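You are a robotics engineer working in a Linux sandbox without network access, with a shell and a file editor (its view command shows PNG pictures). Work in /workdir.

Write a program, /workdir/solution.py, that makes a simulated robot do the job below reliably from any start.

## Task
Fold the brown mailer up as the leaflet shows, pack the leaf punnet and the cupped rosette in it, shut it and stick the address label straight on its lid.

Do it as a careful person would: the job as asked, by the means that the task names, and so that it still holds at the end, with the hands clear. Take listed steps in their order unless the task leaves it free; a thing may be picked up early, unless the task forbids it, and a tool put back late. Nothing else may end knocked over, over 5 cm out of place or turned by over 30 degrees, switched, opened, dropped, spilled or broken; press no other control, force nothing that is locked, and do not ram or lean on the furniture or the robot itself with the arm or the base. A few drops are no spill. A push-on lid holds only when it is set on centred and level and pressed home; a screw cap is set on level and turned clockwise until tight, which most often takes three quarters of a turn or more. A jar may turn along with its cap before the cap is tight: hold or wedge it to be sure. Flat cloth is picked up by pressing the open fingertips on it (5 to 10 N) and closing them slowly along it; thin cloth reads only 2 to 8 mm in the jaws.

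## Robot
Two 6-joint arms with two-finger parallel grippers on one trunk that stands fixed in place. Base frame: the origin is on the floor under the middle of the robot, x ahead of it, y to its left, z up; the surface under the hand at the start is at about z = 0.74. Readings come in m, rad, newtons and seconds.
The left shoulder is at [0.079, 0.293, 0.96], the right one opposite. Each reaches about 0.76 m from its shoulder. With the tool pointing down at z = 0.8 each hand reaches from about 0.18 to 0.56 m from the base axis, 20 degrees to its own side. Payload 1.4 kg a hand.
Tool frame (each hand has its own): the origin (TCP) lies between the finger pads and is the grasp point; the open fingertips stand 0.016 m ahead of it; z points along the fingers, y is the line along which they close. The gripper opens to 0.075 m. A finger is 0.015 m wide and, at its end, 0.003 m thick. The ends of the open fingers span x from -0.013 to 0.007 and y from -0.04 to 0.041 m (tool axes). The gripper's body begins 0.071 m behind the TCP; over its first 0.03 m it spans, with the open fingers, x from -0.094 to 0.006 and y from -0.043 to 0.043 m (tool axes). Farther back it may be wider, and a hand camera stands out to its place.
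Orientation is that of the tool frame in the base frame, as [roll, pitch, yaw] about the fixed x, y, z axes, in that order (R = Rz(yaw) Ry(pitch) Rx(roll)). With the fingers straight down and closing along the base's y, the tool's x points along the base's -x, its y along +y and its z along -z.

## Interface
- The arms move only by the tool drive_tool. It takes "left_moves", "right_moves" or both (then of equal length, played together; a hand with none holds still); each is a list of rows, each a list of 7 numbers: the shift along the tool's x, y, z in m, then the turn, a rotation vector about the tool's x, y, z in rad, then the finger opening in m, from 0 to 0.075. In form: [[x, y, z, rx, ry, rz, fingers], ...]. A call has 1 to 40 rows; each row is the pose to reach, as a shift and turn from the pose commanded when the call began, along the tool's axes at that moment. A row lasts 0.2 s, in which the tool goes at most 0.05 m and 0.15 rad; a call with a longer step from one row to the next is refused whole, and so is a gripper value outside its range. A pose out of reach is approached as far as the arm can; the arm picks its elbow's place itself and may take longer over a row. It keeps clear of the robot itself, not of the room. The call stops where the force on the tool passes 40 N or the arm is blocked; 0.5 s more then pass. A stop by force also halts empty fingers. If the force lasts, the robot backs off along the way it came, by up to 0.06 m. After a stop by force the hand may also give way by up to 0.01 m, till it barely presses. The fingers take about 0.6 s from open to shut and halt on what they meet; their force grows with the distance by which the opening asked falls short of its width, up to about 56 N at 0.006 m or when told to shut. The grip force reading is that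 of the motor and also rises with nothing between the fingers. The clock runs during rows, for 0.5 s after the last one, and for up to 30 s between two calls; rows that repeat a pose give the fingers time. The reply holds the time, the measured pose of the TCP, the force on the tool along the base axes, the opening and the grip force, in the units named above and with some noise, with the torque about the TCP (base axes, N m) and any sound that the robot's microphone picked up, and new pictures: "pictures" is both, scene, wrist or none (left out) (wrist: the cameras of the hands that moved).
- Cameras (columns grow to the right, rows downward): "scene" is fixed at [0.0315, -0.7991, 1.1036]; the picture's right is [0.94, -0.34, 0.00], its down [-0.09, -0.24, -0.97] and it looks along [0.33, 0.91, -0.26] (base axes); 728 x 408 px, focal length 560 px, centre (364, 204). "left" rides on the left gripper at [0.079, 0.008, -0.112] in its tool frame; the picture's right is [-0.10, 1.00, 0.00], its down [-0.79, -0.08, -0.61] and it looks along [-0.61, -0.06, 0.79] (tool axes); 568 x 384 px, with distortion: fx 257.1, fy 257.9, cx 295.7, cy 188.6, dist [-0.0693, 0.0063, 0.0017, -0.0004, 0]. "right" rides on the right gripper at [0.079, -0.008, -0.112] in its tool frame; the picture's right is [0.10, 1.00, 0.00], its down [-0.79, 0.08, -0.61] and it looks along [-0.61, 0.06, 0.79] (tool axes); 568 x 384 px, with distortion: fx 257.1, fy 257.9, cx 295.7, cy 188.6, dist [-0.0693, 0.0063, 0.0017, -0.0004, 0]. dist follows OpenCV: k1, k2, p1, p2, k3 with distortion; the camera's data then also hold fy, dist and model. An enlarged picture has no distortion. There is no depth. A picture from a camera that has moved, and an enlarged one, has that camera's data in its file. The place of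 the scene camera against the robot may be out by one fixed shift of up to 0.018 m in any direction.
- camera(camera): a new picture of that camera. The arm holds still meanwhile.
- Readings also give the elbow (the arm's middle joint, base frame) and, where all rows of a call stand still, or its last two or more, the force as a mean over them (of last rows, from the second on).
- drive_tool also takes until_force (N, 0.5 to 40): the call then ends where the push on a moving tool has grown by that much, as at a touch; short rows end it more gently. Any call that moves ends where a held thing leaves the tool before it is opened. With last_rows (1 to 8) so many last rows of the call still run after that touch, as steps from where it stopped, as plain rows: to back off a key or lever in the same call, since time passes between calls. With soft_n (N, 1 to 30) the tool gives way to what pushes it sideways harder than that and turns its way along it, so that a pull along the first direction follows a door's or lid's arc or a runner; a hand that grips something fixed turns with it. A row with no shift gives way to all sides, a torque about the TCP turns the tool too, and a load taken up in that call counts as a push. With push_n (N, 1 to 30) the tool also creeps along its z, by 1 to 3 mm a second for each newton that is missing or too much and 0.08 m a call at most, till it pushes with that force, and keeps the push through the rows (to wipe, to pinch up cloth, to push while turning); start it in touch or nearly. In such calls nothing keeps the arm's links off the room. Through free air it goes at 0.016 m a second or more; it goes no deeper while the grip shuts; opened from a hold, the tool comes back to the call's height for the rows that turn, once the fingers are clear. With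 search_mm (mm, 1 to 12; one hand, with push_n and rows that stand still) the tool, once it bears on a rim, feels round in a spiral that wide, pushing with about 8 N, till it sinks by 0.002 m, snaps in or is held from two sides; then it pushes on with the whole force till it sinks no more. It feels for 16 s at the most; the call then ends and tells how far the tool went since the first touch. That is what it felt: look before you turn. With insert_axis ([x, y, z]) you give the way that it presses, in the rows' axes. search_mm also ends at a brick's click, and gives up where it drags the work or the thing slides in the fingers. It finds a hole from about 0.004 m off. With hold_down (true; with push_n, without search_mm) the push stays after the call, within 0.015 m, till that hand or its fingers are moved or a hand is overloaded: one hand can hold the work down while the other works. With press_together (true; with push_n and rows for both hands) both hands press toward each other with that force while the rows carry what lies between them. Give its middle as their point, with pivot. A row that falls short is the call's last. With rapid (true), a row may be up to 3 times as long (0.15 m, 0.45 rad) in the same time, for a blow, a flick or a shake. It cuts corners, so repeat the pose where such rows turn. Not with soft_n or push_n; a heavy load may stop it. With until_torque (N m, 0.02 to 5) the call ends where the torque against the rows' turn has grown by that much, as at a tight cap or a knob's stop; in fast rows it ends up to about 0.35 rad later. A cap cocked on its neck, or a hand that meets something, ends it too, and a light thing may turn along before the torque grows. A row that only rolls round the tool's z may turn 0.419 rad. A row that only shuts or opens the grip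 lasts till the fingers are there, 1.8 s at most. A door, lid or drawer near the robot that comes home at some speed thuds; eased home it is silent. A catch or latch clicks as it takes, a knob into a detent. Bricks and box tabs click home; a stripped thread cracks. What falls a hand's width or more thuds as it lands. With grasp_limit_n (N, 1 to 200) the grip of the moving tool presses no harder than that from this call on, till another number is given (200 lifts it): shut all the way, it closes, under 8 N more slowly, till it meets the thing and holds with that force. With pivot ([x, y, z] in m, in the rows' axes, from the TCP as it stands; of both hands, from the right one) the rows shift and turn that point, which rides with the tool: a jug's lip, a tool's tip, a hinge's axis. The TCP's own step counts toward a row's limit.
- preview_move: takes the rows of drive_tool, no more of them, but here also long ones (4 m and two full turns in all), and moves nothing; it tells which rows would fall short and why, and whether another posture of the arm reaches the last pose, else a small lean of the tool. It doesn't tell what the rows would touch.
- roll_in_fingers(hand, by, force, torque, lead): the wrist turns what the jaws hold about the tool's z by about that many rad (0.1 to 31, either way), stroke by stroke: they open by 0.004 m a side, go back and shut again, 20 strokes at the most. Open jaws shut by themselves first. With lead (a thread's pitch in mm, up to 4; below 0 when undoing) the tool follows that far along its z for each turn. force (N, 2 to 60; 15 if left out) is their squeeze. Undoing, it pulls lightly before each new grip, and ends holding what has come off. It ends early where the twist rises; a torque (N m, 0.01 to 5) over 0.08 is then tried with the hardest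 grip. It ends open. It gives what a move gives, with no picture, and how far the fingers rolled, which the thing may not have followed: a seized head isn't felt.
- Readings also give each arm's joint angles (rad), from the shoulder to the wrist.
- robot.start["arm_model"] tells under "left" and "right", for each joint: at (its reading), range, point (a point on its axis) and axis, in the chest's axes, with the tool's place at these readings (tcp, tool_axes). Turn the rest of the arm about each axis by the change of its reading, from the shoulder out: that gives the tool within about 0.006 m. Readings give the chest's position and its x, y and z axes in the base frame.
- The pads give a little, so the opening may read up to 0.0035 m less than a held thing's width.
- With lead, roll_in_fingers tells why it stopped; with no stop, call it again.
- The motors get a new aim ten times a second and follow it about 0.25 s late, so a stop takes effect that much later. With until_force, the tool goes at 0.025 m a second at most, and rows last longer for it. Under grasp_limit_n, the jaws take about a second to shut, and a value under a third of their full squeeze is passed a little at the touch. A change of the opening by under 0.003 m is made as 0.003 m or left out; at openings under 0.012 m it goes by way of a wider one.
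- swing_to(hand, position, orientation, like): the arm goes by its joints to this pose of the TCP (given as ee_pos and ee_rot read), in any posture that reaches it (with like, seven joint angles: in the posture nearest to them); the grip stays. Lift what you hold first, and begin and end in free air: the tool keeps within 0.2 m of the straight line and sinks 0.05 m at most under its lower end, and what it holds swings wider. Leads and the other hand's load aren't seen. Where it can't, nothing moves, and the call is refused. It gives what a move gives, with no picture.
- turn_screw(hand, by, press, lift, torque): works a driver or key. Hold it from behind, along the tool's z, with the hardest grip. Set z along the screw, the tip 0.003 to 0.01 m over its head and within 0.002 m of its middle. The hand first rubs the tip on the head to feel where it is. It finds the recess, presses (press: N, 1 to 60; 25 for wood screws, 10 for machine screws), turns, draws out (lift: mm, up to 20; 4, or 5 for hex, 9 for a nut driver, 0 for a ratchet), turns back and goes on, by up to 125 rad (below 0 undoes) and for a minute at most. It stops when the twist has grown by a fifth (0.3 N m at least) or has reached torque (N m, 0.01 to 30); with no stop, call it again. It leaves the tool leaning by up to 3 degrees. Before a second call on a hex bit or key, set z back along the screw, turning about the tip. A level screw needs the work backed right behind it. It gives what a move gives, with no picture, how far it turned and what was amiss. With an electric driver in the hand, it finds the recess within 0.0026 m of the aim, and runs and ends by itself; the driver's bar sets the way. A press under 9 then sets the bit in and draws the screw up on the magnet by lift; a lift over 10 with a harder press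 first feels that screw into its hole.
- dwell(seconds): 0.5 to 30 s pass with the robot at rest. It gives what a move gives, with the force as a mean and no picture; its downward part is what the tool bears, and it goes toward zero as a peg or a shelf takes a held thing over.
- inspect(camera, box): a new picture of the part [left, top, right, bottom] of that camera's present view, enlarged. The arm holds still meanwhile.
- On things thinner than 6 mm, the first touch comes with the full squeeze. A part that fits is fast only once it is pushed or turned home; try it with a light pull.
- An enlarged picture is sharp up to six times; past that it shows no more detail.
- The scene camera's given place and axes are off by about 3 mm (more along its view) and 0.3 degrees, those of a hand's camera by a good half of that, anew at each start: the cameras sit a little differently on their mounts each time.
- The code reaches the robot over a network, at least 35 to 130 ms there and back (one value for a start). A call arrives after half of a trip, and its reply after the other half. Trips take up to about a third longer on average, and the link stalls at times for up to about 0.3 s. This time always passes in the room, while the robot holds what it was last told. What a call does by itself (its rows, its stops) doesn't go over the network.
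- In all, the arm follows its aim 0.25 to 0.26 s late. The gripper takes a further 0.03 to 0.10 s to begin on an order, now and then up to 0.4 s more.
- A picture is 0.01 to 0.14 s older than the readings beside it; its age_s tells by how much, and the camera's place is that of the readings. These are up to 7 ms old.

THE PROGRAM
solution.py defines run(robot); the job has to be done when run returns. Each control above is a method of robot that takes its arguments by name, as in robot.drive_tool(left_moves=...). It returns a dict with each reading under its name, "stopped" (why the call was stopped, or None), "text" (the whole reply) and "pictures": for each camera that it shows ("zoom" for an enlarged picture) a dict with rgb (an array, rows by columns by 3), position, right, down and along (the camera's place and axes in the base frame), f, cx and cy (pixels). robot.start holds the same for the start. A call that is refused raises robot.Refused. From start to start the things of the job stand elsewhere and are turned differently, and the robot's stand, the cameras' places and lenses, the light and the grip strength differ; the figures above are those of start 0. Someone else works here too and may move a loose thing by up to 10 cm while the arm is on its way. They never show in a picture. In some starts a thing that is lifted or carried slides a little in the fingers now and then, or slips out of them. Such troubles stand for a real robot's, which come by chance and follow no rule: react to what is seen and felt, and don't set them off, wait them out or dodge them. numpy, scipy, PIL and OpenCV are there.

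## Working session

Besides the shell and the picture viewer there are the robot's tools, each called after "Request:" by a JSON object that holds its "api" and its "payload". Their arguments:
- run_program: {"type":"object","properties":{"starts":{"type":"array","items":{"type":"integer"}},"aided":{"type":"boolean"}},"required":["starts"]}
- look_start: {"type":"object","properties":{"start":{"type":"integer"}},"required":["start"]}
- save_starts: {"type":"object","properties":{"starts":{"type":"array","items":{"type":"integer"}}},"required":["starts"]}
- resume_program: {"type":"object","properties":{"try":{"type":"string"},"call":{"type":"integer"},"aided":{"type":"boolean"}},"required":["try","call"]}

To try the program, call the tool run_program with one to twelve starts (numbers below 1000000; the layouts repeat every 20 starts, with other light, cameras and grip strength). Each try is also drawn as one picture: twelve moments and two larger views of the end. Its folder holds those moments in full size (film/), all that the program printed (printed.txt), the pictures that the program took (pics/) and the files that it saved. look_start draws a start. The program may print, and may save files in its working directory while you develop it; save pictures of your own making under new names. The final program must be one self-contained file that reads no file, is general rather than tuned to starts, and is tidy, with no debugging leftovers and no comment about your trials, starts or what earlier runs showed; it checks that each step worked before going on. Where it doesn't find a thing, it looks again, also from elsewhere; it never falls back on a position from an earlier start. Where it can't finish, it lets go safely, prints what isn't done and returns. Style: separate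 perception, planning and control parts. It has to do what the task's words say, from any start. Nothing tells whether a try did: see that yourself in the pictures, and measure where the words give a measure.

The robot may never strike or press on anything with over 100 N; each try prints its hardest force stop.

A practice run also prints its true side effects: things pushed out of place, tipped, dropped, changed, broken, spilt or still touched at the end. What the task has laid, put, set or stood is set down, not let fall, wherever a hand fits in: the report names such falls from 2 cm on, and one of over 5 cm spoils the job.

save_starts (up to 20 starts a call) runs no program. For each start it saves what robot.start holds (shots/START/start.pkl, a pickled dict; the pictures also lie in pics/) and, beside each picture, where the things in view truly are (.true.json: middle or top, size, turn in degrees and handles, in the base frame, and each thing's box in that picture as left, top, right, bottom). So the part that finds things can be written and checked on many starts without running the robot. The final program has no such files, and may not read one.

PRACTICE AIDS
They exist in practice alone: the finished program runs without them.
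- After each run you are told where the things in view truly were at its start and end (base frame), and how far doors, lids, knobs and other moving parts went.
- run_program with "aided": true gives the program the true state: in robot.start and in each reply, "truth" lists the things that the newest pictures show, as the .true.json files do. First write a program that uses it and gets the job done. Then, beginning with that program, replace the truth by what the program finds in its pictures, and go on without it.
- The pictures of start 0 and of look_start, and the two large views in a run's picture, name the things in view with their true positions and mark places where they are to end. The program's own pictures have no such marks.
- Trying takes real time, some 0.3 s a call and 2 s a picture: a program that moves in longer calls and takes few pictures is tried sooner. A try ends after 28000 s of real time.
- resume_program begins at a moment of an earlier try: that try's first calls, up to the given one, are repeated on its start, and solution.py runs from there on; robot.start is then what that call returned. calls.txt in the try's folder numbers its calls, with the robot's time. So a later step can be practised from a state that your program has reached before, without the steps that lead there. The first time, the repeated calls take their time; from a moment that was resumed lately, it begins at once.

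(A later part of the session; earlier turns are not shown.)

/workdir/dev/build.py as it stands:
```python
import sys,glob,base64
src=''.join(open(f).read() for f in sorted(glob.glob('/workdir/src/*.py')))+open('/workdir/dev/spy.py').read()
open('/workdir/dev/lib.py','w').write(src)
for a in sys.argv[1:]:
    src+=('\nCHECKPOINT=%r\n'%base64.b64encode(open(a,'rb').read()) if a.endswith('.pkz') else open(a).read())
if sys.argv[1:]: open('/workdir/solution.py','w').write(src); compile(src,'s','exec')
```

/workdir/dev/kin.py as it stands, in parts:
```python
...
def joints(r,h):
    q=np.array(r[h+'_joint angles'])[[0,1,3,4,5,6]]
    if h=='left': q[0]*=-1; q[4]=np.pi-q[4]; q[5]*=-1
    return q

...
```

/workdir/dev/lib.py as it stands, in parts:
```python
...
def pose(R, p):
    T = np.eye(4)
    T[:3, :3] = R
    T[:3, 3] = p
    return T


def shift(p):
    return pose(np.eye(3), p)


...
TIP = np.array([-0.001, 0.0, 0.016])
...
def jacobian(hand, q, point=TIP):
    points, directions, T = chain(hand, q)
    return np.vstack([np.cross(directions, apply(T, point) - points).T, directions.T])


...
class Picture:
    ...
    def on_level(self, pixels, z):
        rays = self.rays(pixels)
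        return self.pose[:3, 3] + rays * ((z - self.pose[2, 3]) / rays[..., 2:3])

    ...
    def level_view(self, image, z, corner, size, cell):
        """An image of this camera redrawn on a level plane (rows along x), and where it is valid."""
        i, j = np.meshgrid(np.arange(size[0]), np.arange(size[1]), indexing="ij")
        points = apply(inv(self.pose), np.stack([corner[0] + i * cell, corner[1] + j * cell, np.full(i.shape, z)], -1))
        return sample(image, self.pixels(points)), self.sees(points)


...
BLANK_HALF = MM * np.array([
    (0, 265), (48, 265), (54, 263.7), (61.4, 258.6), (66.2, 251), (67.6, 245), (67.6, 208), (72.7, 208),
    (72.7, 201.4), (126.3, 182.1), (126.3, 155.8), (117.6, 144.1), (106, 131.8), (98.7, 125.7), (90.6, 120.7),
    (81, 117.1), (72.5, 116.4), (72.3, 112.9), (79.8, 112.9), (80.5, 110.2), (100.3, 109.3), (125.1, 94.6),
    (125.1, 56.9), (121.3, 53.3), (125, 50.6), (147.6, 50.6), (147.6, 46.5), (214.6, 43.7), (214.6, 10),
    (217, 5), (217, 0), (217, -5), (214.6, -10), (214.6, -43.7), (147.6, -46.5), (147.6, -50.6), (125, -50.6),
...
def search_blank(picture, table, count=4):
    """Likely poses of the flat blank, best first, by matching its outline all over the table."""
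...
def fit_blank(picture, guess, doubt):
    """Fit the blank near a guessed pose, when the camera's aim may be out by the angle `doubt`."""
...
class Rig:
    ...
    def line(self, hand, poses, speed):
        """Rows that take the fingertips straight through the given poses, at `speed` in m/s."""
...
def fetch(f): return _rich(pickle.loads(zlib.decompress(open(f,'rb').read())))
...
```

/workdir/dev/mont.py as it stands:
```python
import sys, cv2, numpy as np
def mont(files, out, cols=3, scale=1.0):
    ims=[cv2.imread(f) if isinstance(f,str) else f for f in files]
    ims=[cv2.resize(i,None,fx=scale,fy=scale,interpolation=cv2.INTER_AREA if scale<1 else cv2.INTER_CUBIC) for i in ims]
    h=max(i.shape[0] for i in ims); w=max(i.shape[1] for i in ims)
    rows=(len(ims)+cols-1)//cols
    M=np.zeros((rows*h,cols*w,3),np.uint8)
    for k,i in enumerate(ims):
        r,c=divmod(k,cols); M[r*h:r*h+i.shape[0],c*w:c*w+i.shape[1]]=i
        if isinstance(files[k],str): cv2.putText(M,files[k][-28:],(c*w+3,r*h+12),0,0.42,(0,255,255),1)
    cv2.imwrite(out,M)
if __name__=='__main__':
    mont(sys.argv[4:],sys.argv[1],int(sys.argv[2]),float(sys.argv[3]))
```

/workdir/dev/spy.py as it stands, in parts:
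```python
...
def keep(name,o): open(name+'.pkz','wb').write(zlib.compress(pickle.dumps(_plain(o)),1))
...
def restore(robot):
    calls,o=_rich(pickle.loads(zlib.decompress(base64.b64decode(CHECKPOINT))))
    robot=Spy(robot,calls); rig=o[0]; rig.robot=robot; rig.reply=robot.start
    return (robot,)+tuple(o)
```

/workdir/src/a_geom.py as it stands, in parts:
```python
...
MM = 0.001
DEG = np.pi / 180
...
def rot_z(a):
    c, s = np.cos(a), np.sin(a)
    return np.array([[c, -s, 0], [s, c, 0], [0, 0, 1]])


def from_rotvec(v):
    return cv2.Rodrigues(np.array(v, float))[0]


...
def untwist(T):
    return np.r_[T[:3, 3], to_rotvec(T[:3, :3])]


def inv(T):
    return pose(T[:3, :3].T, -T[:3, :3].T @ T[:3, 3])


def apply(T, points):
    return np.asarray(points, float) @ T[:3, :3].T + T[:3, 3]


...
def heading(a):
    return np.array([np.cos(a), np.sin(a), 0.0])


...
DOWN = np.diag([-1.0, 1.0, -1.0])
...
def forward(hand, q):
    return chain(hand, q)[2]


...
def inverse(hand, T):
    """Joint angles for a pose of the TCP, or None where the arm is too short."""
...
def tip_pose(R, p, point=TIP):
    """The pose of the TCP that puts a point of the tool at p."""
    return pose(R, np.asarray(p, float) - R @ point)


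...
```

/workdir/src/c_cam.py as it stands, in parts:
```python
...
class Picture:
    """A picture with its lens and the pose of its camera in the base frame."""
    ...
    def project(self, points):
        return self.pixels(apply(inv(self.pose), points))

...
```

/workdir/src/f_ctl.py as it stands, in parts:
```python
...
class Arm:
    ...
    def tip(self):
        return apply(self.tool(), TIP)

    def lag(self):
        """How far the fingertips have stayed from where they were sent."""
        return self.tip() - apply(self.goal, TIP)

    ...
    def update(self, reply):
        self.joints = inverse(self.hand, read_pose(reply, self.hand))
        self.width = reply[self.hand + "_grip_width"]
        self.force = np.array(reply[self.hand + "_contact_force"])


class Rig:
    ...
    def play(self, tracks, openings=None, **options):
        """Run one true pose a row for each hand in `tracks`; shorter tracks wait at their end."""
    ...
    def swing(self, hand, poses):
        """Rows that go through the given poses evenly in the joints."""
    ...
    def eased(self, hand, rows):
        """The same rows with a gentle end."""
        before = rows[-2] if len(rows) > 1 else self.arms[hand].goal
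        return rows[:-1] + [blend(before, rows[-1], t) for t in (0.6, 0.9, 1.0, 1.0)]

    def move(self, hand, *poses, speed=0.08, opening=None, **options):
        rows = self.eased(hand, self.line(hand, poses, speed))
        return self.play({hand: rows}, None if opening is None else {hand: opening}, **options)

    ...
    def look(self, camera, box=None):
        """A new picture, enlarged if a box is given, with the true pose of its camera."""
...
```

View /workdir/dev/a.png

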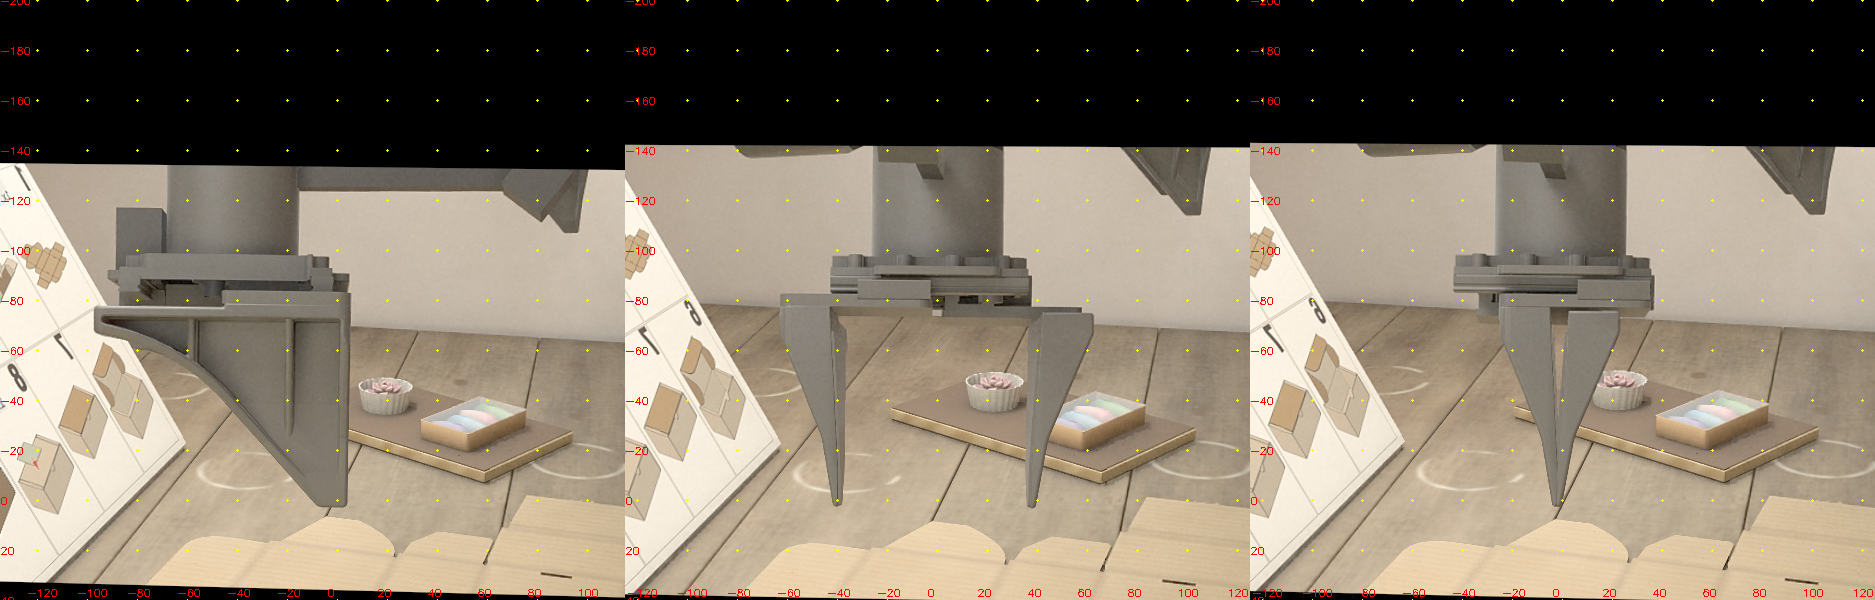

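```bash
cd /workdir
cat > dev/common.py <<'E'

def mask_hands(p,arms):
    p.free[:4]=p.free[-4:]=0; p.free[:,:4]=p.free[:,-4:]=0
SHORT={'front wall':'F','back wall':'B','lid':'L','tuck flap':'T'}
for _s in('left','right'):
    for _n,_k in(('outer wall','o'),('wall top','t'),('inner wall','i'),('front ear','fe'),('back ear','be'),('lid wing','w')): SHORT[_s+' '+_n]=_s[0]+_k
def status(robot,rig,tag,cam='scene',box=None):
    p=rig.look(cam,box); T=robot.truth; m=T.get('brown mailer')
    print(tag,f'#{robot.calls}',' '.join(f"{SHORT[n]}={t['now']:.0f}" for n,t in sorted(T.items()) if n in SHORT and abs(t['now'])>0.4),m and (m['centre'],m['yaw'],m['tilt']))
    return p
def lean(yaw,toward=0.0,by=0.0):
    """blank-frame orientation: flare points along heading(yaw); body leans toward heading(toward)"""
    return from_rotvec(np.cross(Z,heading(toward*DEG))*by*DEG)@rot_z(yaw*DEG)@DOWN
def boxaround(robot,B,half=130,p=(0,0.03,0.04)):
    x,y=Picture(robot.start['pictures']['scene']).project(apply(B,p)) if 'scene' in robot.start['pictures'] else (0,0)
    return [x-half,y-half*0.56,x+half,y+half*0.56]
E
cat > dev/e4.py <<'E'
def run(robot):
    robot,rig,B=restore(robot)
    def P(R,p): return B@tip_pose(R,np.array(p)*MM)
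    def loc(h): return apply(inv(B),rig[h].tip())*1000
    sc=rig.look('scene'); x,y=sc.project(apply(B,[0.05,0,0.03])); box=[x-140,y-90,x+140,y+66]
    # slow joint ramps
    h='right'; arm=rig[h]; R=lean(90,0,12)
    rig.play({h:rig.eased(h,rig.swing(h,[P(R,[225,0,50])]))},{h:0.0})
    q0=inverse(h,arm.commanded); log=[]
    for d in np.r_[np.arange(0,3,0.15),np.arange(3,-3,-0.15),np.arange(-3,0.01,0.15)]:
        T=forward(h,q0+d*DEG*np.array([0.5,1,-1,1,1,1])); r=robot.drive_tool(right_moves=[[*map(float,untwist(inv(arm.commanded)@T)),0.0]]*2); arm.commanded=T; arm.update(r); log.append((d,(arm.joints-q0)/DEG))
    keep('ramp',log)
    H=lean(140,215,25)
    rig.play({'left':rig.eased('left',rig.swing('left',[P(H,[-20,0,40])]))},{'left':0.0})
    for w in (8,4,0,-4,-8,-12):
        rig.move('left',P(H,[-20,0,w]),speed=0.03); print('hold',w,loc('left'),rig['left'].force)
    for w in (8,4,1,-2,-5):
        rig.move(h,P(R,[225,20,w]),speed=0.03); print('work',w,loc(h),arm.force)
    for u in (218,212,206,200):
        rig.move(h,P(R,[u,20,-3]),speed=0.03); print('push',u,loc(h),arm.force)
    status(robot,rig,'pushed',box=box)
    for a in (4,10,20,40,60):
        rig.move(h,P(R,[83+117*np.cos(a*DEG),20,117*np.sin(a*DEG)-2]),speed=0.03); print('lift',a,loc(h),arm.lag()*1000,arm.force)
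        status(robot,rig,'',box=box)
E
python3 dev/build.py runs/005_start1/ck_cal.pkz dev/common.py dev/e4.py
```

```text
(no output)
```

Request:
{"api": "resume_program", "payload": {"try": "005_start1", "call": 39, "aided": true}}

```text
start 1: the program ran to its end; ended at 204 s after 110 calls; force stops 0; side effects: post box is still touched; picture: runs/006_start1/film.png
truly, at the start (base frame, m): brown mailer middle [0.282, -0.097, 0.741], turned -84.0 degrees; leaf punnet middle [0.357, 0.23, 0.76], turned -59.0 degrees; brown mailer inside top [0.286, -0.096, 0.743], turned -84.0 degrees; cupped rosette middle [0.442, 0.282, 0.763], turned -59.0 degrees; address label middle [0.419, -0.427, 0.815], turned -106.0 degrees; brown mailer right back ear middle [0.371, -0.189, 0.741], turned to 0.0 degrees (shut 90.0, open 0.0); brown mailer right outer wall middle [0.294, -0.211, 0.741], turned to -0.0 degrees (shut 90.0, open 0.0); brown mailer left inner wall middle [0.264, 0.086, 0.741], turned to -0.0 degrees (shut 90.0, open 0.0); brown mailer right wall top middle [0.298, -0.246, 0.741], turned to -0.0 degrees (shut 90.0, open 0.0); brown mailer left wall top middle [0.267, 0.052, 0.741], turned to -0.0 degrees (shut 90.0, open 0.0); brown mailer back wall middle [0.363, -0.088, 0.741], turned to -0.0 degrees (shut 90.0, open 0.0); brown mailer right inner wall middle [0.301, -0.28, 0.741], turned to -0.0 degrees (shut 90.0, open 0.0); brown mailer right lid wing middle [0.45, -0.175, 0.741], turned to 0.0 degrees (shut 90.0, open 0.0); brown mailer left outer wall middle [0.271, 0.018, 0.741], turned to -0.0 degrees (shut 90.0, open 0.0); brown mailer left back ear middle [0.351, 0.012, 0.741], turned to 0.0 degrees (shut 90.0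, open 0.0); brown mailer right front ear middle [0.214, -0.206, 0.741], turned to -0.0 degrees (shut 90.0, open 0.0)
truly, at the end (base frame, m): brown mailer middle [0.29, -0.108, 0.741], turned -84.0 degrees; leaf punnet middle [0.357, 0.23, 0.76], turned -59.0 degrees; brown mailer inside top [0.294, -0.108, 0.743], turned -84.0 degrees; cupped rosette middle [0.442, 0.282, 0.763], turned -59.0 degrees; address label middle [0.419, -0.427, 0.815], turned -106.0 degrees; brown mailer front wall middle [0.21, -0.117, 0.742], turned to 0.0 degrees (shut 90.0, open 0.0); brown mailer left outer wall middle [0.277, 0.006, 0.742], turned to 0.0 degrees (shut 90.0, open 0.0); brown mailer back wall middle [0.37, -0.1, 0.741], turned to 0.0 degrees (shut 90.0, open 0.0); brown mailer left front ear middle [0.2, -0.016, 0.742], turned to 0.0 degrees (shut 90.0, open 0.0); brown mailer left back ear middle [0.357, 0.001, 0.742], turned to 0.0 degrees (shut 90.0, open 0.0); brown mailer right outer wall middle [0.302, -0.223, 0.742], turned to 0.0 degrees (shut 90.0, open 0.0); brown mailer right wall top middle [0.306, -0.257, 0.742], turned to -0.0 degrees (shut 90.0, open 0.0); brown mailer left wall top middle [0.273, 0.041, 0.742], turned to -0.0 degrees (shut 90.0, open 0.0); brown mailer right inner wall middle [0.31, -0.291, 0.742], turned to 0.0 degrees (shut 90.0, open 0.0); brown mailer right back ear middle [0.379, -0.2, 0.742], turned to 0.0 degrees (shut 90.0, open 0.0); brown mailer right front ear middle [0.222, -0.218, 0.742], turned to 0.0 degrees (shut 90.0, open 0.0)
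truly, parts that move: brown mailer right back ear turns from 90 (shut) to 0 (open) degrees: 0 at the start, 0 to 0 on the way, 0 at the end; brown mailer right outer wall turns from 90 (shut) to 0 (open) degrees: -0 at the start, -0 to -0 on the way, 0 at the end; brown mailer left inner wall turns from 90 (shut) to 0 (open) degrees: -0 at the start, -0 to -0 on the way, -0 at the end; brown mailer right wall top turns from 90 (shut) to 0 (open) degrees: -0 at the start, -0 to -0 on the way, -0 at the end; brown mailer left wall top turns from 90 (shut) to 0 (open) degrees: -0 at the start, -0 to -0 on the way, -0 at the end; brown mailer back wall turns from 90 (shut) to 0 (open) degrees: -0 at the start, -0 to -0 on the way, 0 at the end; brown mailer right inner wall turns from 90 (shut) to 0 (open) degrees: -0 at the start, -0 to -0 on the way, 0 at the end; brown mailer right lid wing turns from 90 (shut) to 0 (open) degrees: 0 at the start, 0 to 0 on the way, 0 at the end
hold 8 [-21.31  -1.03   5.57] [ 0.7 -0.6  1.9]
hold 4 [-21.79  -1.47   2.97] [0.2 1.2 4.2]
hold 0 [-18.99  -0.16   2.41] [-0.7  1.9  5.4]
hold -4 [-15.67   1.64   2.08] [-1.9  0.6  5.6]
hold -8 [-12.57   3.04   1.84] [-1.3  2.4  7.6]
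hold -12 [-10.17   4.36   1.67] [-1.3  2.9  8.4]
work 8 [220.83  21.71   9.  ] [-2.1  0.1  1.6]
work 4 [220.53  22.26   4.79] [-1.1  0.5  1.5]
work 1 [219.73  20.37   1.83] [-0.5 -0.3  1.6]
work -2 [219.85  20.27   1.11] [ 0.1 -0.8  5.5]
work -5 [219.76  20.38   0.81] [-0.6 -2.4  6.9]
push 218 [219.01  20.59   1.27] [ 1.9 -3.2  4.8]
push 212 [218.53  20.55   1.01] [ 1.9 -4.8  3.9]
push 206 [213.31  21.04   1.23] [ 1.  -3.5  2.8]
push 200 [207.62  21.42   1.21] [ 2.6 -4.1  4.5]
pushed #139  ([0.289, -0.108, 0.741], -84.0, 0)
lift 4 [199.11  17.59   3.96] [-2.45  0.39 -2.2 ] [-0.1 -0.1 -0.6]
 #141  ([0.29, -0.108, 0.741], -84.0, 0)
lift 10 [197.26  16.75  15.58] [-3.33  0.66 -2.74] [ 1.2 -0.5 -1.7]
 #143  ([0.29, -0.108, 0.741], -84.0, 0)
lift 20 [192.59  16.73  36.1 ] [-3.28  0.06 -1.91] [ 0.  -0.4 -1.6]
 #145  ([0.29, -0.108, 0.741], -84.0, 0)
lift 40 [172.5   16.94  71.94] [-3.06 -0.15 -1.27] [-0.9  0.2 -1.8]
 #147  ([0.29, -0.108, 0.741], -84.0, 0)
lift 60 [140.01  16.83  98.24] [-3.29  1.2  -1.08] [ 0.4  0.8 -1.7]
 #149  ([0.29, -0.108, 0.741], -84.0, 0)
```

```bash
cd /workdir/dev; python3 - <<'E'
from lib import *
L=fetch('../runs/006_start1/ramp.pkz'); s=np.array([0.5,1,-1,1,1,1])
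for d,q in L[:80:2]: print(f'{d:5.2f}',q, ' cmd-q',d*s-q)
E
cat > ../dev/e5.py <<'E'
def run(robot):
    robot,rig,B=restore(robot)
    def P(R,p): return B@tip_pose(R,np.array(p)*MM)
    log=[]
    for h,R,p in (('right',lean(90,0,12),[260,20]),('right',lean(150,-45,35),[200,-90]),('left',lean(0,200,30),[-260,20]),('left',lean(-30,90,20),[-240,80])):
        arm=rig[h]
        try: rig.play({h:rig.eased(h,rig.swing(h,[P(R,p+[60])]))},{h:0.0})
        except Trouble as e: print(e); continue
        rig.move(h,P(R,p+[1]),speed=0.03); T=arm.goal; J=jacobian(h,arm.joints)[:3]
        kp=np.array([80,80,80,10,10,10.]); arm.sense[:]=0; q0=arm.aim.copy()
        for F in ([0,0,-4],[0,0,-10],[0,0,-20],[5,0,-20],[-5,0,-20],[0,5,-20],[0,-5,-20],[0,0,-20],[0,0,-10],[0,0,0]):
            qc=q0+J.T@np.array(F)/kp; Tc=forward(h,qc); D=untwist(inv(arm.commanded)@Tc)
            r=robot.drive_tool(**{h+'_moves':[[*map(float,D*min(1,k/4)),0.0] for k in range(1,10)]}); arm.commanded=Tc; arm.update(r)
            log.append((h,qc,arm.joints.copy(),arm.force.copy(),r[h+'_moment'])); print(h[0],F,arm.force,(arm.tip()-apply(T,TIP))*1000,(qc-arm.joints)/DEG)
        rig.move(h,P(R,p+[60]))
    keep('press',log)
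E
cd ..; python3 dev/build.py runs/005_start1/ck_cal.pkz dev/common.py dev/e5.py
```

```text
 0.00 [ 0.48 -1.01 -0.69  0.93  1.02  0.47]  cmd-q [-0.48  1.01  0.69 -0.93 -1.02 -0.47]
 0.30 [ 0.49 -0.61 -0.74  0.99  1.02  0.47]  cmd-q [-0.34  0.91  0.44 -0.69 -0.72 -0.17]
 0.60 [ 0.49 -0.22 -0.75  1.11  1.04  0.59]  cmd-q [-0.19  0.82  0.15 -0.51 -0.44  0.01]
 0.90 [ 0.65 -0.01 -0.75  1.17  1.12  0.63]  cmd-q [-0.2   0.91 -0.15 -0.27 -0.22  0.27]
 1.20 [ 0.72  0.03 -0.67  1.05  1.12  0.71]  cmd-q [-0.12  1.17 -0.53  0.15  0.08  0.49]
 1.50 [ 0.83  0.57 -0.78  1.08  1.18  0.94]  cmd-q [-0.08  0.93 -0.72  0.42  0.32  0.56]
 1.80 [ 0.79  0.88 -0.85  1.11  1.14  1.14]  cmd-q [ 0.11  0.92 -0.95  0.69  0.66  0.66]
 2.10 [ 0.95  1.04 -1.09  1.2   1.42  1.66]  cmd-q [ 0.1   1.06 -1.01  0.9   0.68  0.44]
 2.40 [ 0.96  1.49 -1.61  1.74  1.66  1.91]  cmd-q [ 0.24  0.91 -0.79  0.66  0.74  0.49]
 2.70 [ 0.97  1.55 -1.75  1.83  1.66  1.93]  cmd-q [ 0.38  1.15 -0.95  0.87  1.04  0.77]
 3.00 [ 1.08  1.7  -1.79  1.9   2.11  2.29]  cmd-q [ 0.42  1.3  -1.21  1.1   0.89  0.71]
 2.70 [ 1.14  1.72 -1.85  1.95  2.11  2.24]  cmd-q [ 0.21  0.98 -0.85  0.75  0.59  0.46]
 2.40 [ 1.09  1.71 -1.89  1.93  1.98  2.12]  cmd-q [ 0.11  0.69 -0.51  0.47  0.42  0.28]
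 2.10 [ 1.05  1.73 -1.92  1.94  1.98  2.08]  cmd-q [-0.    0.37 -0.18  0.16  0.12  0.02]
 1.80 [ 0.93  1.66 -1.88  1.86  1.96  2.07]  cmd-q [-0.03  0.14  0.08 -0.06 -0.16 -0.27]
 1.50 [ 0.83  1.72 -1.94  1.93  1.86  1.85]  cmd-q [-0.08 -0.22  0.44 -0.43 -0.36 -0.35]
 1.20 [ 0.87  1.69 -1.94  1.86  1.95  1.9 ]  cmd-q [-0.27 -0.49  0.74 -0.66 -0.75 -0.7 ]
 0.90 [ 0.69  1.69 -1.34  1.5   1.85  1.42]  cmd-q [-0.24 -0.79  0.44 -0.6  -0.95 -0.52]
 0.60 [ 0.46  1.61 -1.14  1.3   1.43  0.88]  cmd-q [-0.16 -1.01  0.54 -0.7  -0.83 -0.28]
 0.30 [ 0.49  1.45 -0.82  0.96  1.38  0.96]  cmd-q [-0.34 -1.15  0.52 -0.66 -1.08 -0.66]
 0.00 [ 0.37  1.19 -0.44  0.48  0.87  0.75]  cmd-q [-0.37 -1.19  0.44 -0.48 -0.87 -0.75]
-0.30 [ 0.37  0.87 -0.07 -0.01  0.87  0.57]  cmd-q [-0.52 -1.17  0.37 -0.29 -1.17 -0.87]
-0.60 [ 0.13  0.8   0.03 -0.05  0.33 -0.11]  cmd-q [-0.43 -1.4   0.57 -0.55 -0.93 -0.49]
-0.90 [ 0.08  0.27  0.38 -0.36  0.19 -0.17]  cmd-q [-0.53 -1.17  0.52 -0.54 -1.09 -0.73]
-1.20 [-0.45 -0.19  0.76 -0.54 -0.38 -0.97]  cmd-q [-0.15 -1.01  0.44 -0.66 -0.82 -0.23]
-1.50 [-0.45 -0.24  0.8  -0.55 -0.38 -0.86]  cmd-q [-0.3  -1.26  0.7  -0.95 -1.12 -0.64]
-1.80 [-0.47 -0.63  1.3  -1.15 -0.78 -1.32]  cmd-q [-0.43 -1.17  0.5  -0.65 -1.02 -0.48]
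-2.10 [-0.53 -0.95  1.7  -1.67 -0.86 -1.38]  cmd-q [-0.52 -1.15  0.4  -0.43 -1.24 -0.72]
-2.40 [-0.92 -0.98  1.78 -1.71 -1.43 -1.98]  cmd-q [-0.28 -1.42  0.62 -0.69 -0.97 -0.42]
-2.70 [-0.98 -1.4   2.4  -2.42 -1.53 -1.99]  cmd-q [-0.37 -1.3   0.3  -0.28 -1.17 -0.71]
-3.00 [-1.09 -1.82  2.7  -2.58 -1.76 -2.29]  cmd-q [-0.41 -1.18  0.3  -0.42 -1.24 -0.71]
-2.70 [-1.08 -1.78  2.66 -2.57 -1.76 -2.28]  cmd-q [-0.27 -0.92  0.04 -0.13 -0.94 -0.42]
-2.40 [-1.06 -1.74  2.6  -2.42 -1.83 -2.26]  cmd-q [-0.14 -0.66 -0.2   0.02 -0.57 -0.14]
-2.10 [-1.05 -1.76  2.66 -2.47 -1.83 -2.25]  cmd-q [-0.   -0.34 -0.56  0.37 -0.27  0.15]
-1.80 [-0.95 -1.7   2.54 -2.29 -1.8  -2.27]  cmd-q [ 0.05 -0.1  -0.74  0.49 -0.    0.47]
-1.50 [-0.99 -1.71  2.59 -2.34 -1.8  -2.19]  cmd-q [ 0.24  0.21 -1.09  0.84  0.3   0.69]
-1.20 [-0.75 -1.65  2.12 -1.92 -1.66 -1.94]  cmd-q [ 0.15  0.45 -0.92  0.72  0.46  0.74]
-0.90 [-0.81 -1.69  2.16 -2.01 -1.69 -2.  ]  cmd-q [ 0.36  0.79 -1.26  1.11  0.79  1.1 ]
-0.60 [-0.72 -1.59  1.72 -1.52 -1.31 -1.36]  cmd-q [ 0.42  0.99 -1.12  0.92  0.71  0.76]
-0.30 [-0.48 -1.66  1.74 -1.52 -1.   -0.74]  cmd-q [ 0.33  1.36 -1.44  1.22  0.7   0.44]
```

Request:
{"api": "resume_program", "payload": {"try": "005_start1", "call": 39}}

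```text
start 1: the program ran to its end; ended at 198 s after 52 calls; force stops 1, the hardest at 40 N; side effects: none; picture: runs/007_start1/film.png
truly, at the start (base frame, m): brown mailer middle [0.282, -0.097, 0.741], turned -84.0 degrees; leaf punnet middle [0.357, 0.23, 0.76], turned -59.0 degrees; brown mailer inside top [0.286, -0.096, 0.743], turned -84.0 degrees; cupped rosette middle [0.442, 0.282, 0.763], turned -59.0 degrees; address label middle [0.419, -0.427, 0.815], turned -106.0 degrees; brown mailer right back ear middle [0.371, -0.189, 0.741], turned to 0.0 degrees (shut 90.0, open 0.0); brown mailer right outer wall middle [0.294, -0.211, 0.741], turned to -0.0 degrees (shut 90.0, open 0.0); brown mailer left inner wall middle [0.264, 0.086, 0.741], turned to -0.0 degrees (shut 90.0, open 0.0); brown mailer right wall top middle [0.298, -0.246, 0.741], turned to -0.0 degrees (shut 90.0, open 0.0); brown mailer left wall top middle [0.267, 0.052, 0.741], turned to -0.0 degrees (shut 90.0, open 0.0); brown mailer back wall middle [0.363, -0.088, 0.741], turned to -0.0 degrees (shut 90.0, open 0.0); brown mailer right inner wall middle [0.301, -0.28, 0.741], turned to -0.0 degrees (shut 90.0, open 0.0); brown mailer right lid wing middle [0.45, -0.175, 0.741], turned to 0.0 degrees (shut 90.0, open 0.0); brown mailer left outer wall middle [0.271, 0.018, 0.741], turned to -0.0 degrees (shut 90.0, open 0.0); brown mailer left back ear middle [0.351, 0.012, 0.741], turned to 0.0 degrees (shut 90.0, open 0.0); brown mailer right front ear middle [0.214, -0.206, 0.741], turned to -0.0 degrees (shut 90.0, open 0.0)
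truly, at the end (base frame, m): brown mailer middle [0.282, -0.097, 0.741], turned -84.0 degrees; leaf punnet middle [0.35, 0.242, 0.76], turned -63.0 degrees; brown mailer inside top [0.286, -0.096, 0.743], turned -84.0 degrees; cupped rosette middle [0.439, 0.287, 0.763], turned -63.0 degrees; address label middle [0.419, -0.427, 0.815], turned -106.0 degrees; small brown potting board middle [0.394, 0.264, 0.746], turned -63.0 degrees; brown mailer left inner wall middle [0.264, 0.086, 0.741], turned to -0.0 degrees (shut 90.0, open 0.0); brown mailer left wall top middle [0.267, 0.052, 0.741], turned to -0.0 degrees (shut 90.0, open 0.0); brown mailer left back ear middle [0.351, 0.012, 0.741], turned to 0.0 degrees (shut 90.0, open 0.0); brown mailer left lid wing middle [0.431, 0.014, 0.741], turned to 0.0 degrees (shut 90.0, open 0.0); brown mailer right inner wall middle [0.301, -0.28, 0.741], turned to -0.0 degrees (shut 90.0, open 0.0); brown mailer left outer wall middle [0.271, 0.018, 0.741], turned to -0.0 degrees (shut 90.0, open 0.0); brown mailer right wall top middle [0.298, -0.246, 0.741], turned to -0.0 degrees (shut 90.0, open 0.0); brown mailer right outer wall middle [0.294, -0.211, 0.741], turned to -0.0 degrees (shut 90.0, open 0.0); brown mailer right front ear middle [0.214, -0.206, 0.741], turned to -0.0 degrees (shut 90.0, open 0.0); brown mailer right back ear middle [0.371, -0.189, 0.741], turned to 0.0 degrees (shut 90.0, open 0.0)
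truly, parts that move: brown mailer right back ear turns from 90 (shut) to 0 (open) degrees: 0 at the start, 0 to 0 on the way, 0 at the end; brown mailer right outer wall turns from 90 (shut) to 0 (open) degrees: -0 at the start, -0 to -0 on the way, -0 at the end; brown mailer left inner wall turns from 90 (shut) to 0 (open) degrees: -0 at the start, -0 to -0 on the way, -0 at the end; brown mailer right wall top turns from 90 (shut) to 0 (open) degrees: -0 at the start, -0 to -0 on the way, -0 at the end; brown mailer left wall top turns from 90 (shut) to 0 (open) degrees: -0 at the start, -0 to -0 on the way, -0 at the end; brown mailer back wall turns from 90 (shut) to 0 (open) degrees: -0 at the start, -0 to -0 on the way, -0 at the end; brown mailer right inner wall turns from 90 (shut) to 0 (open) degrees: -0 at the start, -0 to -0 on the way, -0 at the end; brown mailer right lid wing turns from 90 (shut) to 0 (open) degrees: 0 at the start, 0 to 0 on the way, 0 at the end
-1.6  1.  -0.5] [ 34.34 -32.52  72.42] [ -0.86  27.94  13.8  -26.15   7.09  -3.97]
r [0, 0, -20] [-0.6  1.7  0.2] [ 31.   -20.18  72.96] [ -0.64  28.17  14.48 -24.81   5.09  -3.43]
r [0, 0, -10] [-0.3  0.6 -1.3] [ 50.55 -19.19  83.46] [ -0.79  26.48  13.67 -23.71   4.89  -4.03]
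r [0, 0, 0] [-1.4  1.9 -0.7] [ 75.63 -23.67 100.71] [ -0.02  24.63  13.69 -22.04   5.1   -4.04]
  !! 67 stopped in row 11 (left hand): the force on the tool passed its limit at 40 N (the readings are from after the stop); the commanded pose is now the measured one []
l [0, 0, -4] [ 1.3 -0.7 -1.5] [-6.16  5.4   1.07] [ 0.06  2.03  0.68 -1.73  0.01 -0.25]
l [0, 0, -10] [ 0.6 -1.5  1.8] [-8.33  7.89  0.68] [-0.09  3.18  1.56 -0.26 -0.79 -0.38]
l [0, 0, -20] [ 2.9 -3.1  4.8] [-10.65   9.34  -0.67] [ 0.08  4.62  2.75  3.75 -2.15 -0.55]
l [5, 0, -20] [-1.2 -2.9  3.9] [-7.25  8.79  0.62] [ 0.47  4.04  1.38 -2.27 -4.56  0.7 ]
  !! 72 None ["left hand out of reach, approached as far as the arm can: row 3 (row 3: the arm would meet the robot's body; short by 0.01 m and 0.035 rad)"]
l [-5, 0, -20] [ 3.5 -1.9  4.3] [-16.07  13.33  -0.43] [-0.28  6.05  4.42  7.73  1.02 -1.2 ]
l [0, 5, -20] [ 0.  -5.5  5. ] [-13.75  15.34  -0.18] [ 0.62  5.73  3.7   4.59 -5.64  0.22]
l [0, -5, -20] [-0.8  1.8  3.9] [-13.83  10.96   0.83] [-0.42  5.13  2.24 -1.29  2.78 -0.07]
l [0, 0, -20] [ 1.2 -3.3  1.9] [-12.82  13.95   0.67] [ 0.04  5.57  2.89  1.78 -1.15  0.07]
l [0, 0, -10] [-0.8 -0.2 -0.6] [-8.15 17.18  1.25] [-0.03  4.01  1.74 -2.27  1.93  0.01]
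l [0, 0, 0] [ 0.4 -0.2 -1.7] [17.85  2.05 15.69] [-0.01  3.73  1.28 -2.24  3.04 -0.22]
l [0, 0, -4] [-0.9 -0.1  1.2] [29.06 -4.45 28.06] [-0.3   4.84  2.82 -1.82  2.84  0.98]
l [0, 0, -10] [-0.7 -0.1  1.6] [33.6  -6.94 21.54] [-0.28  5.44  3.32 -1.77  3.09  1.17]
l [0, 0, -20] [-0.2 -0.4  1.2] [31.58 -6.35  3.32] [-0.32  5.75  2.92 -1.53  3.2   1.43]
l [5, 0, -20] [-2.   1.3  0.9] [ 61.04 -14.26   1.04] [-0.24  4.97  2.34 -2.45  1.97  0.95]
l [-5, 0, -20] [ 1.1 -0.3  1.6] [3.17 0.99 2.71] [-1.    6.05  2.91  0.71  3.25  0.24]
l [0, 5, -20] [-1.7 -0.4  1.1] [17.02 15.74  2.31] [-0.29  5.73  2.41 -1.19  0.44  0.71]
l [0, -5, -20] [-1.7  1.6  1. ] [ 31.89 -21.03  -2.19] [-1.25  5.12  1.83 -2.48  4.29  1.09]
l [0, 0, -20] [-1.2  0.1  1.2] [29.5  -8.58 -0.68] [-0.54  5.38  2.55 -0.89  1.88  0.64]
l [0, 0, -10] [-1.  -0.5 -1.5] [21.25 -2.59  3.57] [-0.56  3.29  1.67 -0.49  1.87  0.19]
l [0, 0, 0] [ 0.4  0.3 -1.9] [20.99 -0.82 18.23] [-0.51  2.66  1.5  -0.3   2.06  0.11]
```

```bash
cd /workdir; head -18 runs/007_start1/printed.txt | cut -c1-230
```

```text
r [0, 0, -4] [-6.1  0.9 11.4] [-1.83 -0.07  9.67] [ 0.14  2.53  0.34 -3.11  0.45  0.12]
r [0, 0, -10] [-6.1  0.2 16.3] [-1.63 -0.21  8.95] [ 0.09  3.55  0.78 -4.69  0.92 -0.13]
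r [0, 0, -20] [-9.7  0.6 25.6] [-1.54 -0.81  7.85] [ 0.17  5.16  1.65 -7.51  1.79 -0.5 ]
r [5, 0, -20] [-15.7   2.2  25.6] [-0.06 -0.79  7.84] [  0.41   4.47   0.15 -14.28   0.66  -0.45]
r [-5, 0, -20] [-3.5  1.5 24.6] [-4.7  -1.59  7.4 ] [ 0.24  5.84  2.92 -0.71  3.09 -0.11]
r [0, 5, -20] [-9.3 -2.7 24.8] [-1.43  1.43  7.62] [ 1.07  5.44  1.79 -5.35 -2.59  0.86]
r [0, -5, -20] [-10.5   4.8  26.8] [-2.04 -7.15  6.86] [-0.39  5.03  1.08 -9.01  5.87  0.26]
r [0, 0, -20] [-10.4   1.1  27.6] [-1.8  -4.1   6.82] [ 0.23  5.25  1.38 -7.07  1.25  1.32]
r [0, 0, -10] [-7.1 -0.6 17.6] [-1.6  -3.49  8.23] [ 0.17  3.59  0.67 -4.43  0.42  1.6 ]
r [0, 0, 0] [-4.4  1.7  7.8] [-1.72 -1.66  9.61] [ 0.24  2.   -0.22 -1.65  0.01  1.5 ]
  !! 53 None ["right hand out of reach, approached as far as the arm can: row 16 (row 16: the arm would meet the robot's body; short by 0.004 m and 0.035 rad)"]
  !! 54 None ["right hand out of reach, approached as far as the arm can: row 1 (row 1: the arm would meet the robot's body; short by 0.012 m and 0.035 rad)"]
  !! 55 None ["right hand out of reach, approached as far as the arm can: row 3 (row 3: the arm would meet the robot's body; short by 0.006 m and 0.017 rad)"]
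r [0, 0, -4] [ 1.4 -0.5  0. ] [ 4.81 -6.39 64.49] [ -0.35  25.65  11.34 -34.56  -0.03  -3.59]
  !! 56 None ["right hand out of reach, approached as far as the arm can: row 1 (row 1: the arm would meet the robot's body; short by 0.004 m and 0.017 rad)"]
r [0, 0, -10] [ 1.5 -1.4  0.1] [ 4.71 -6.29 64.48] [ -0.37  26.26  12.4  -33.23   1.97  -3.41]
  !! 57 None ["right hand out of reach, approached as far as the arm can: row 1 (row 1: the arm would meet the robot's body; short by 0.008 m and 0.035 rad)"]
r [0, 0, -20] [0.6 0.2 0.2] [ 4.61 -6.28 64.38] [ -0.35  27.18  14.18 -30.96   5.3   -3.04]
```

```bash
cd /workdir
cd dev; python3 - <<'E'
from lib import *
import json
from mont import mont
def things(s):
    T={}
    for c in ('scene','left','right'):
        for t in json.load(open(f'../shots/{s}/pics/000_{c}.true.json'))['things']: T[t['name']]=t
    return T
d=pickle.load(open('../shots/0/start.pkl','rb')); p=Picture(d['pictures']['scene'])
for z in (0.893,0.9): print(p.on_level([[367,371],[280,240],[60,408]],z))
d=pickle.load(open('../shots/5/start.pkl','rb')); p=Picture(d['pictures']['scene'])
print(p.on_level(np.array([[797-451,468-253],[780-451,402-253],[517-451,462-253]])/0.62,0.893))
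ims=[]
for s in range(20):
    d=pickle.load(open(f'../shots/{s}/start.pkl','rb')); p=Picture(d['pictures']['scene']); T=things(s)
    m=T['brown mailer']; B=pose(rot_z(m['yaw']*DEG),m['centre'])
    f=max([fit_blank(p,b,0) for b in search_blank(p,0.74)],key=lambda f:f.matched); Bs=p.pose@f.pose; p.pose[:2,3]+=B[:2,3]-Bs[:2,3]
    im,ok=p.level_view(p.rgb,0.74,(0.05,-0.6),(250,400),0.003); im=(im*ok[...,None]).astype(np.uint8)[:,:,::-1].copy()
    def poly(Tm,P,c): q=((apply(Tm,P)[:,:2]-[0.05,-0.6])/0.003)[:,::-1]; cv2.polylines(im,[q.round().astype(np.int32)],True,c)
    rect=lambda a,b:np.array([[a,b,0],[-a,b,0],[-a,-b,0],[a,-b,0]])/2
    poly(B,np.c_[np.r_[BLANK_HALF,BLANK_HALF[::-1]*[-1,1]],np.zeros(2*len(BLANK_HALF))],(0,255,0))
    l=T['address label']; Lb=pose(rot_z(l['yaw']*DEG),l['centre']); poly(Lb,rect(0.062,0.072),(255,255,255)); poly(Lb@shift([0,0.047,0]),rect(0.12,0.118),(255,0,0))
    c=(np.array(T['leaf punnet']['centre'])+T['cupped rosette']['centre'])/2; poly(pose(rot_z(T['leaf punnet']['yaw']*DEG),c),rect(0.13,0.22),(0,0,255))
    cv2.line(im,(0,27),(400,27),(0,255,255)); cv2.line(im,(200,0),(200,250),(128,128,128))
    im=im[::-1,::-1].copy(); cv2.putText(im,str(s),(3,15),0,0.5,(0,255,255),2); ims.append(im)
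mont(ims,'a.png',4,1.0)
E
```

```text
[[ 0.15 -0.48  0.89]
 [ 0.15 -0.18  0.89]
 [-0.04 -0.45  0.89]]
[[ 0.15 -0.49  0.9 ]
 [ 0.15 -0.2   0.9 ]
 [-0.04 -0.46  0.9 ]]
[[-0.08 -0.42  0.89]
 [ 0.16 -0.43  0.89]
 [ 0.17  0.55  0.89]]
```

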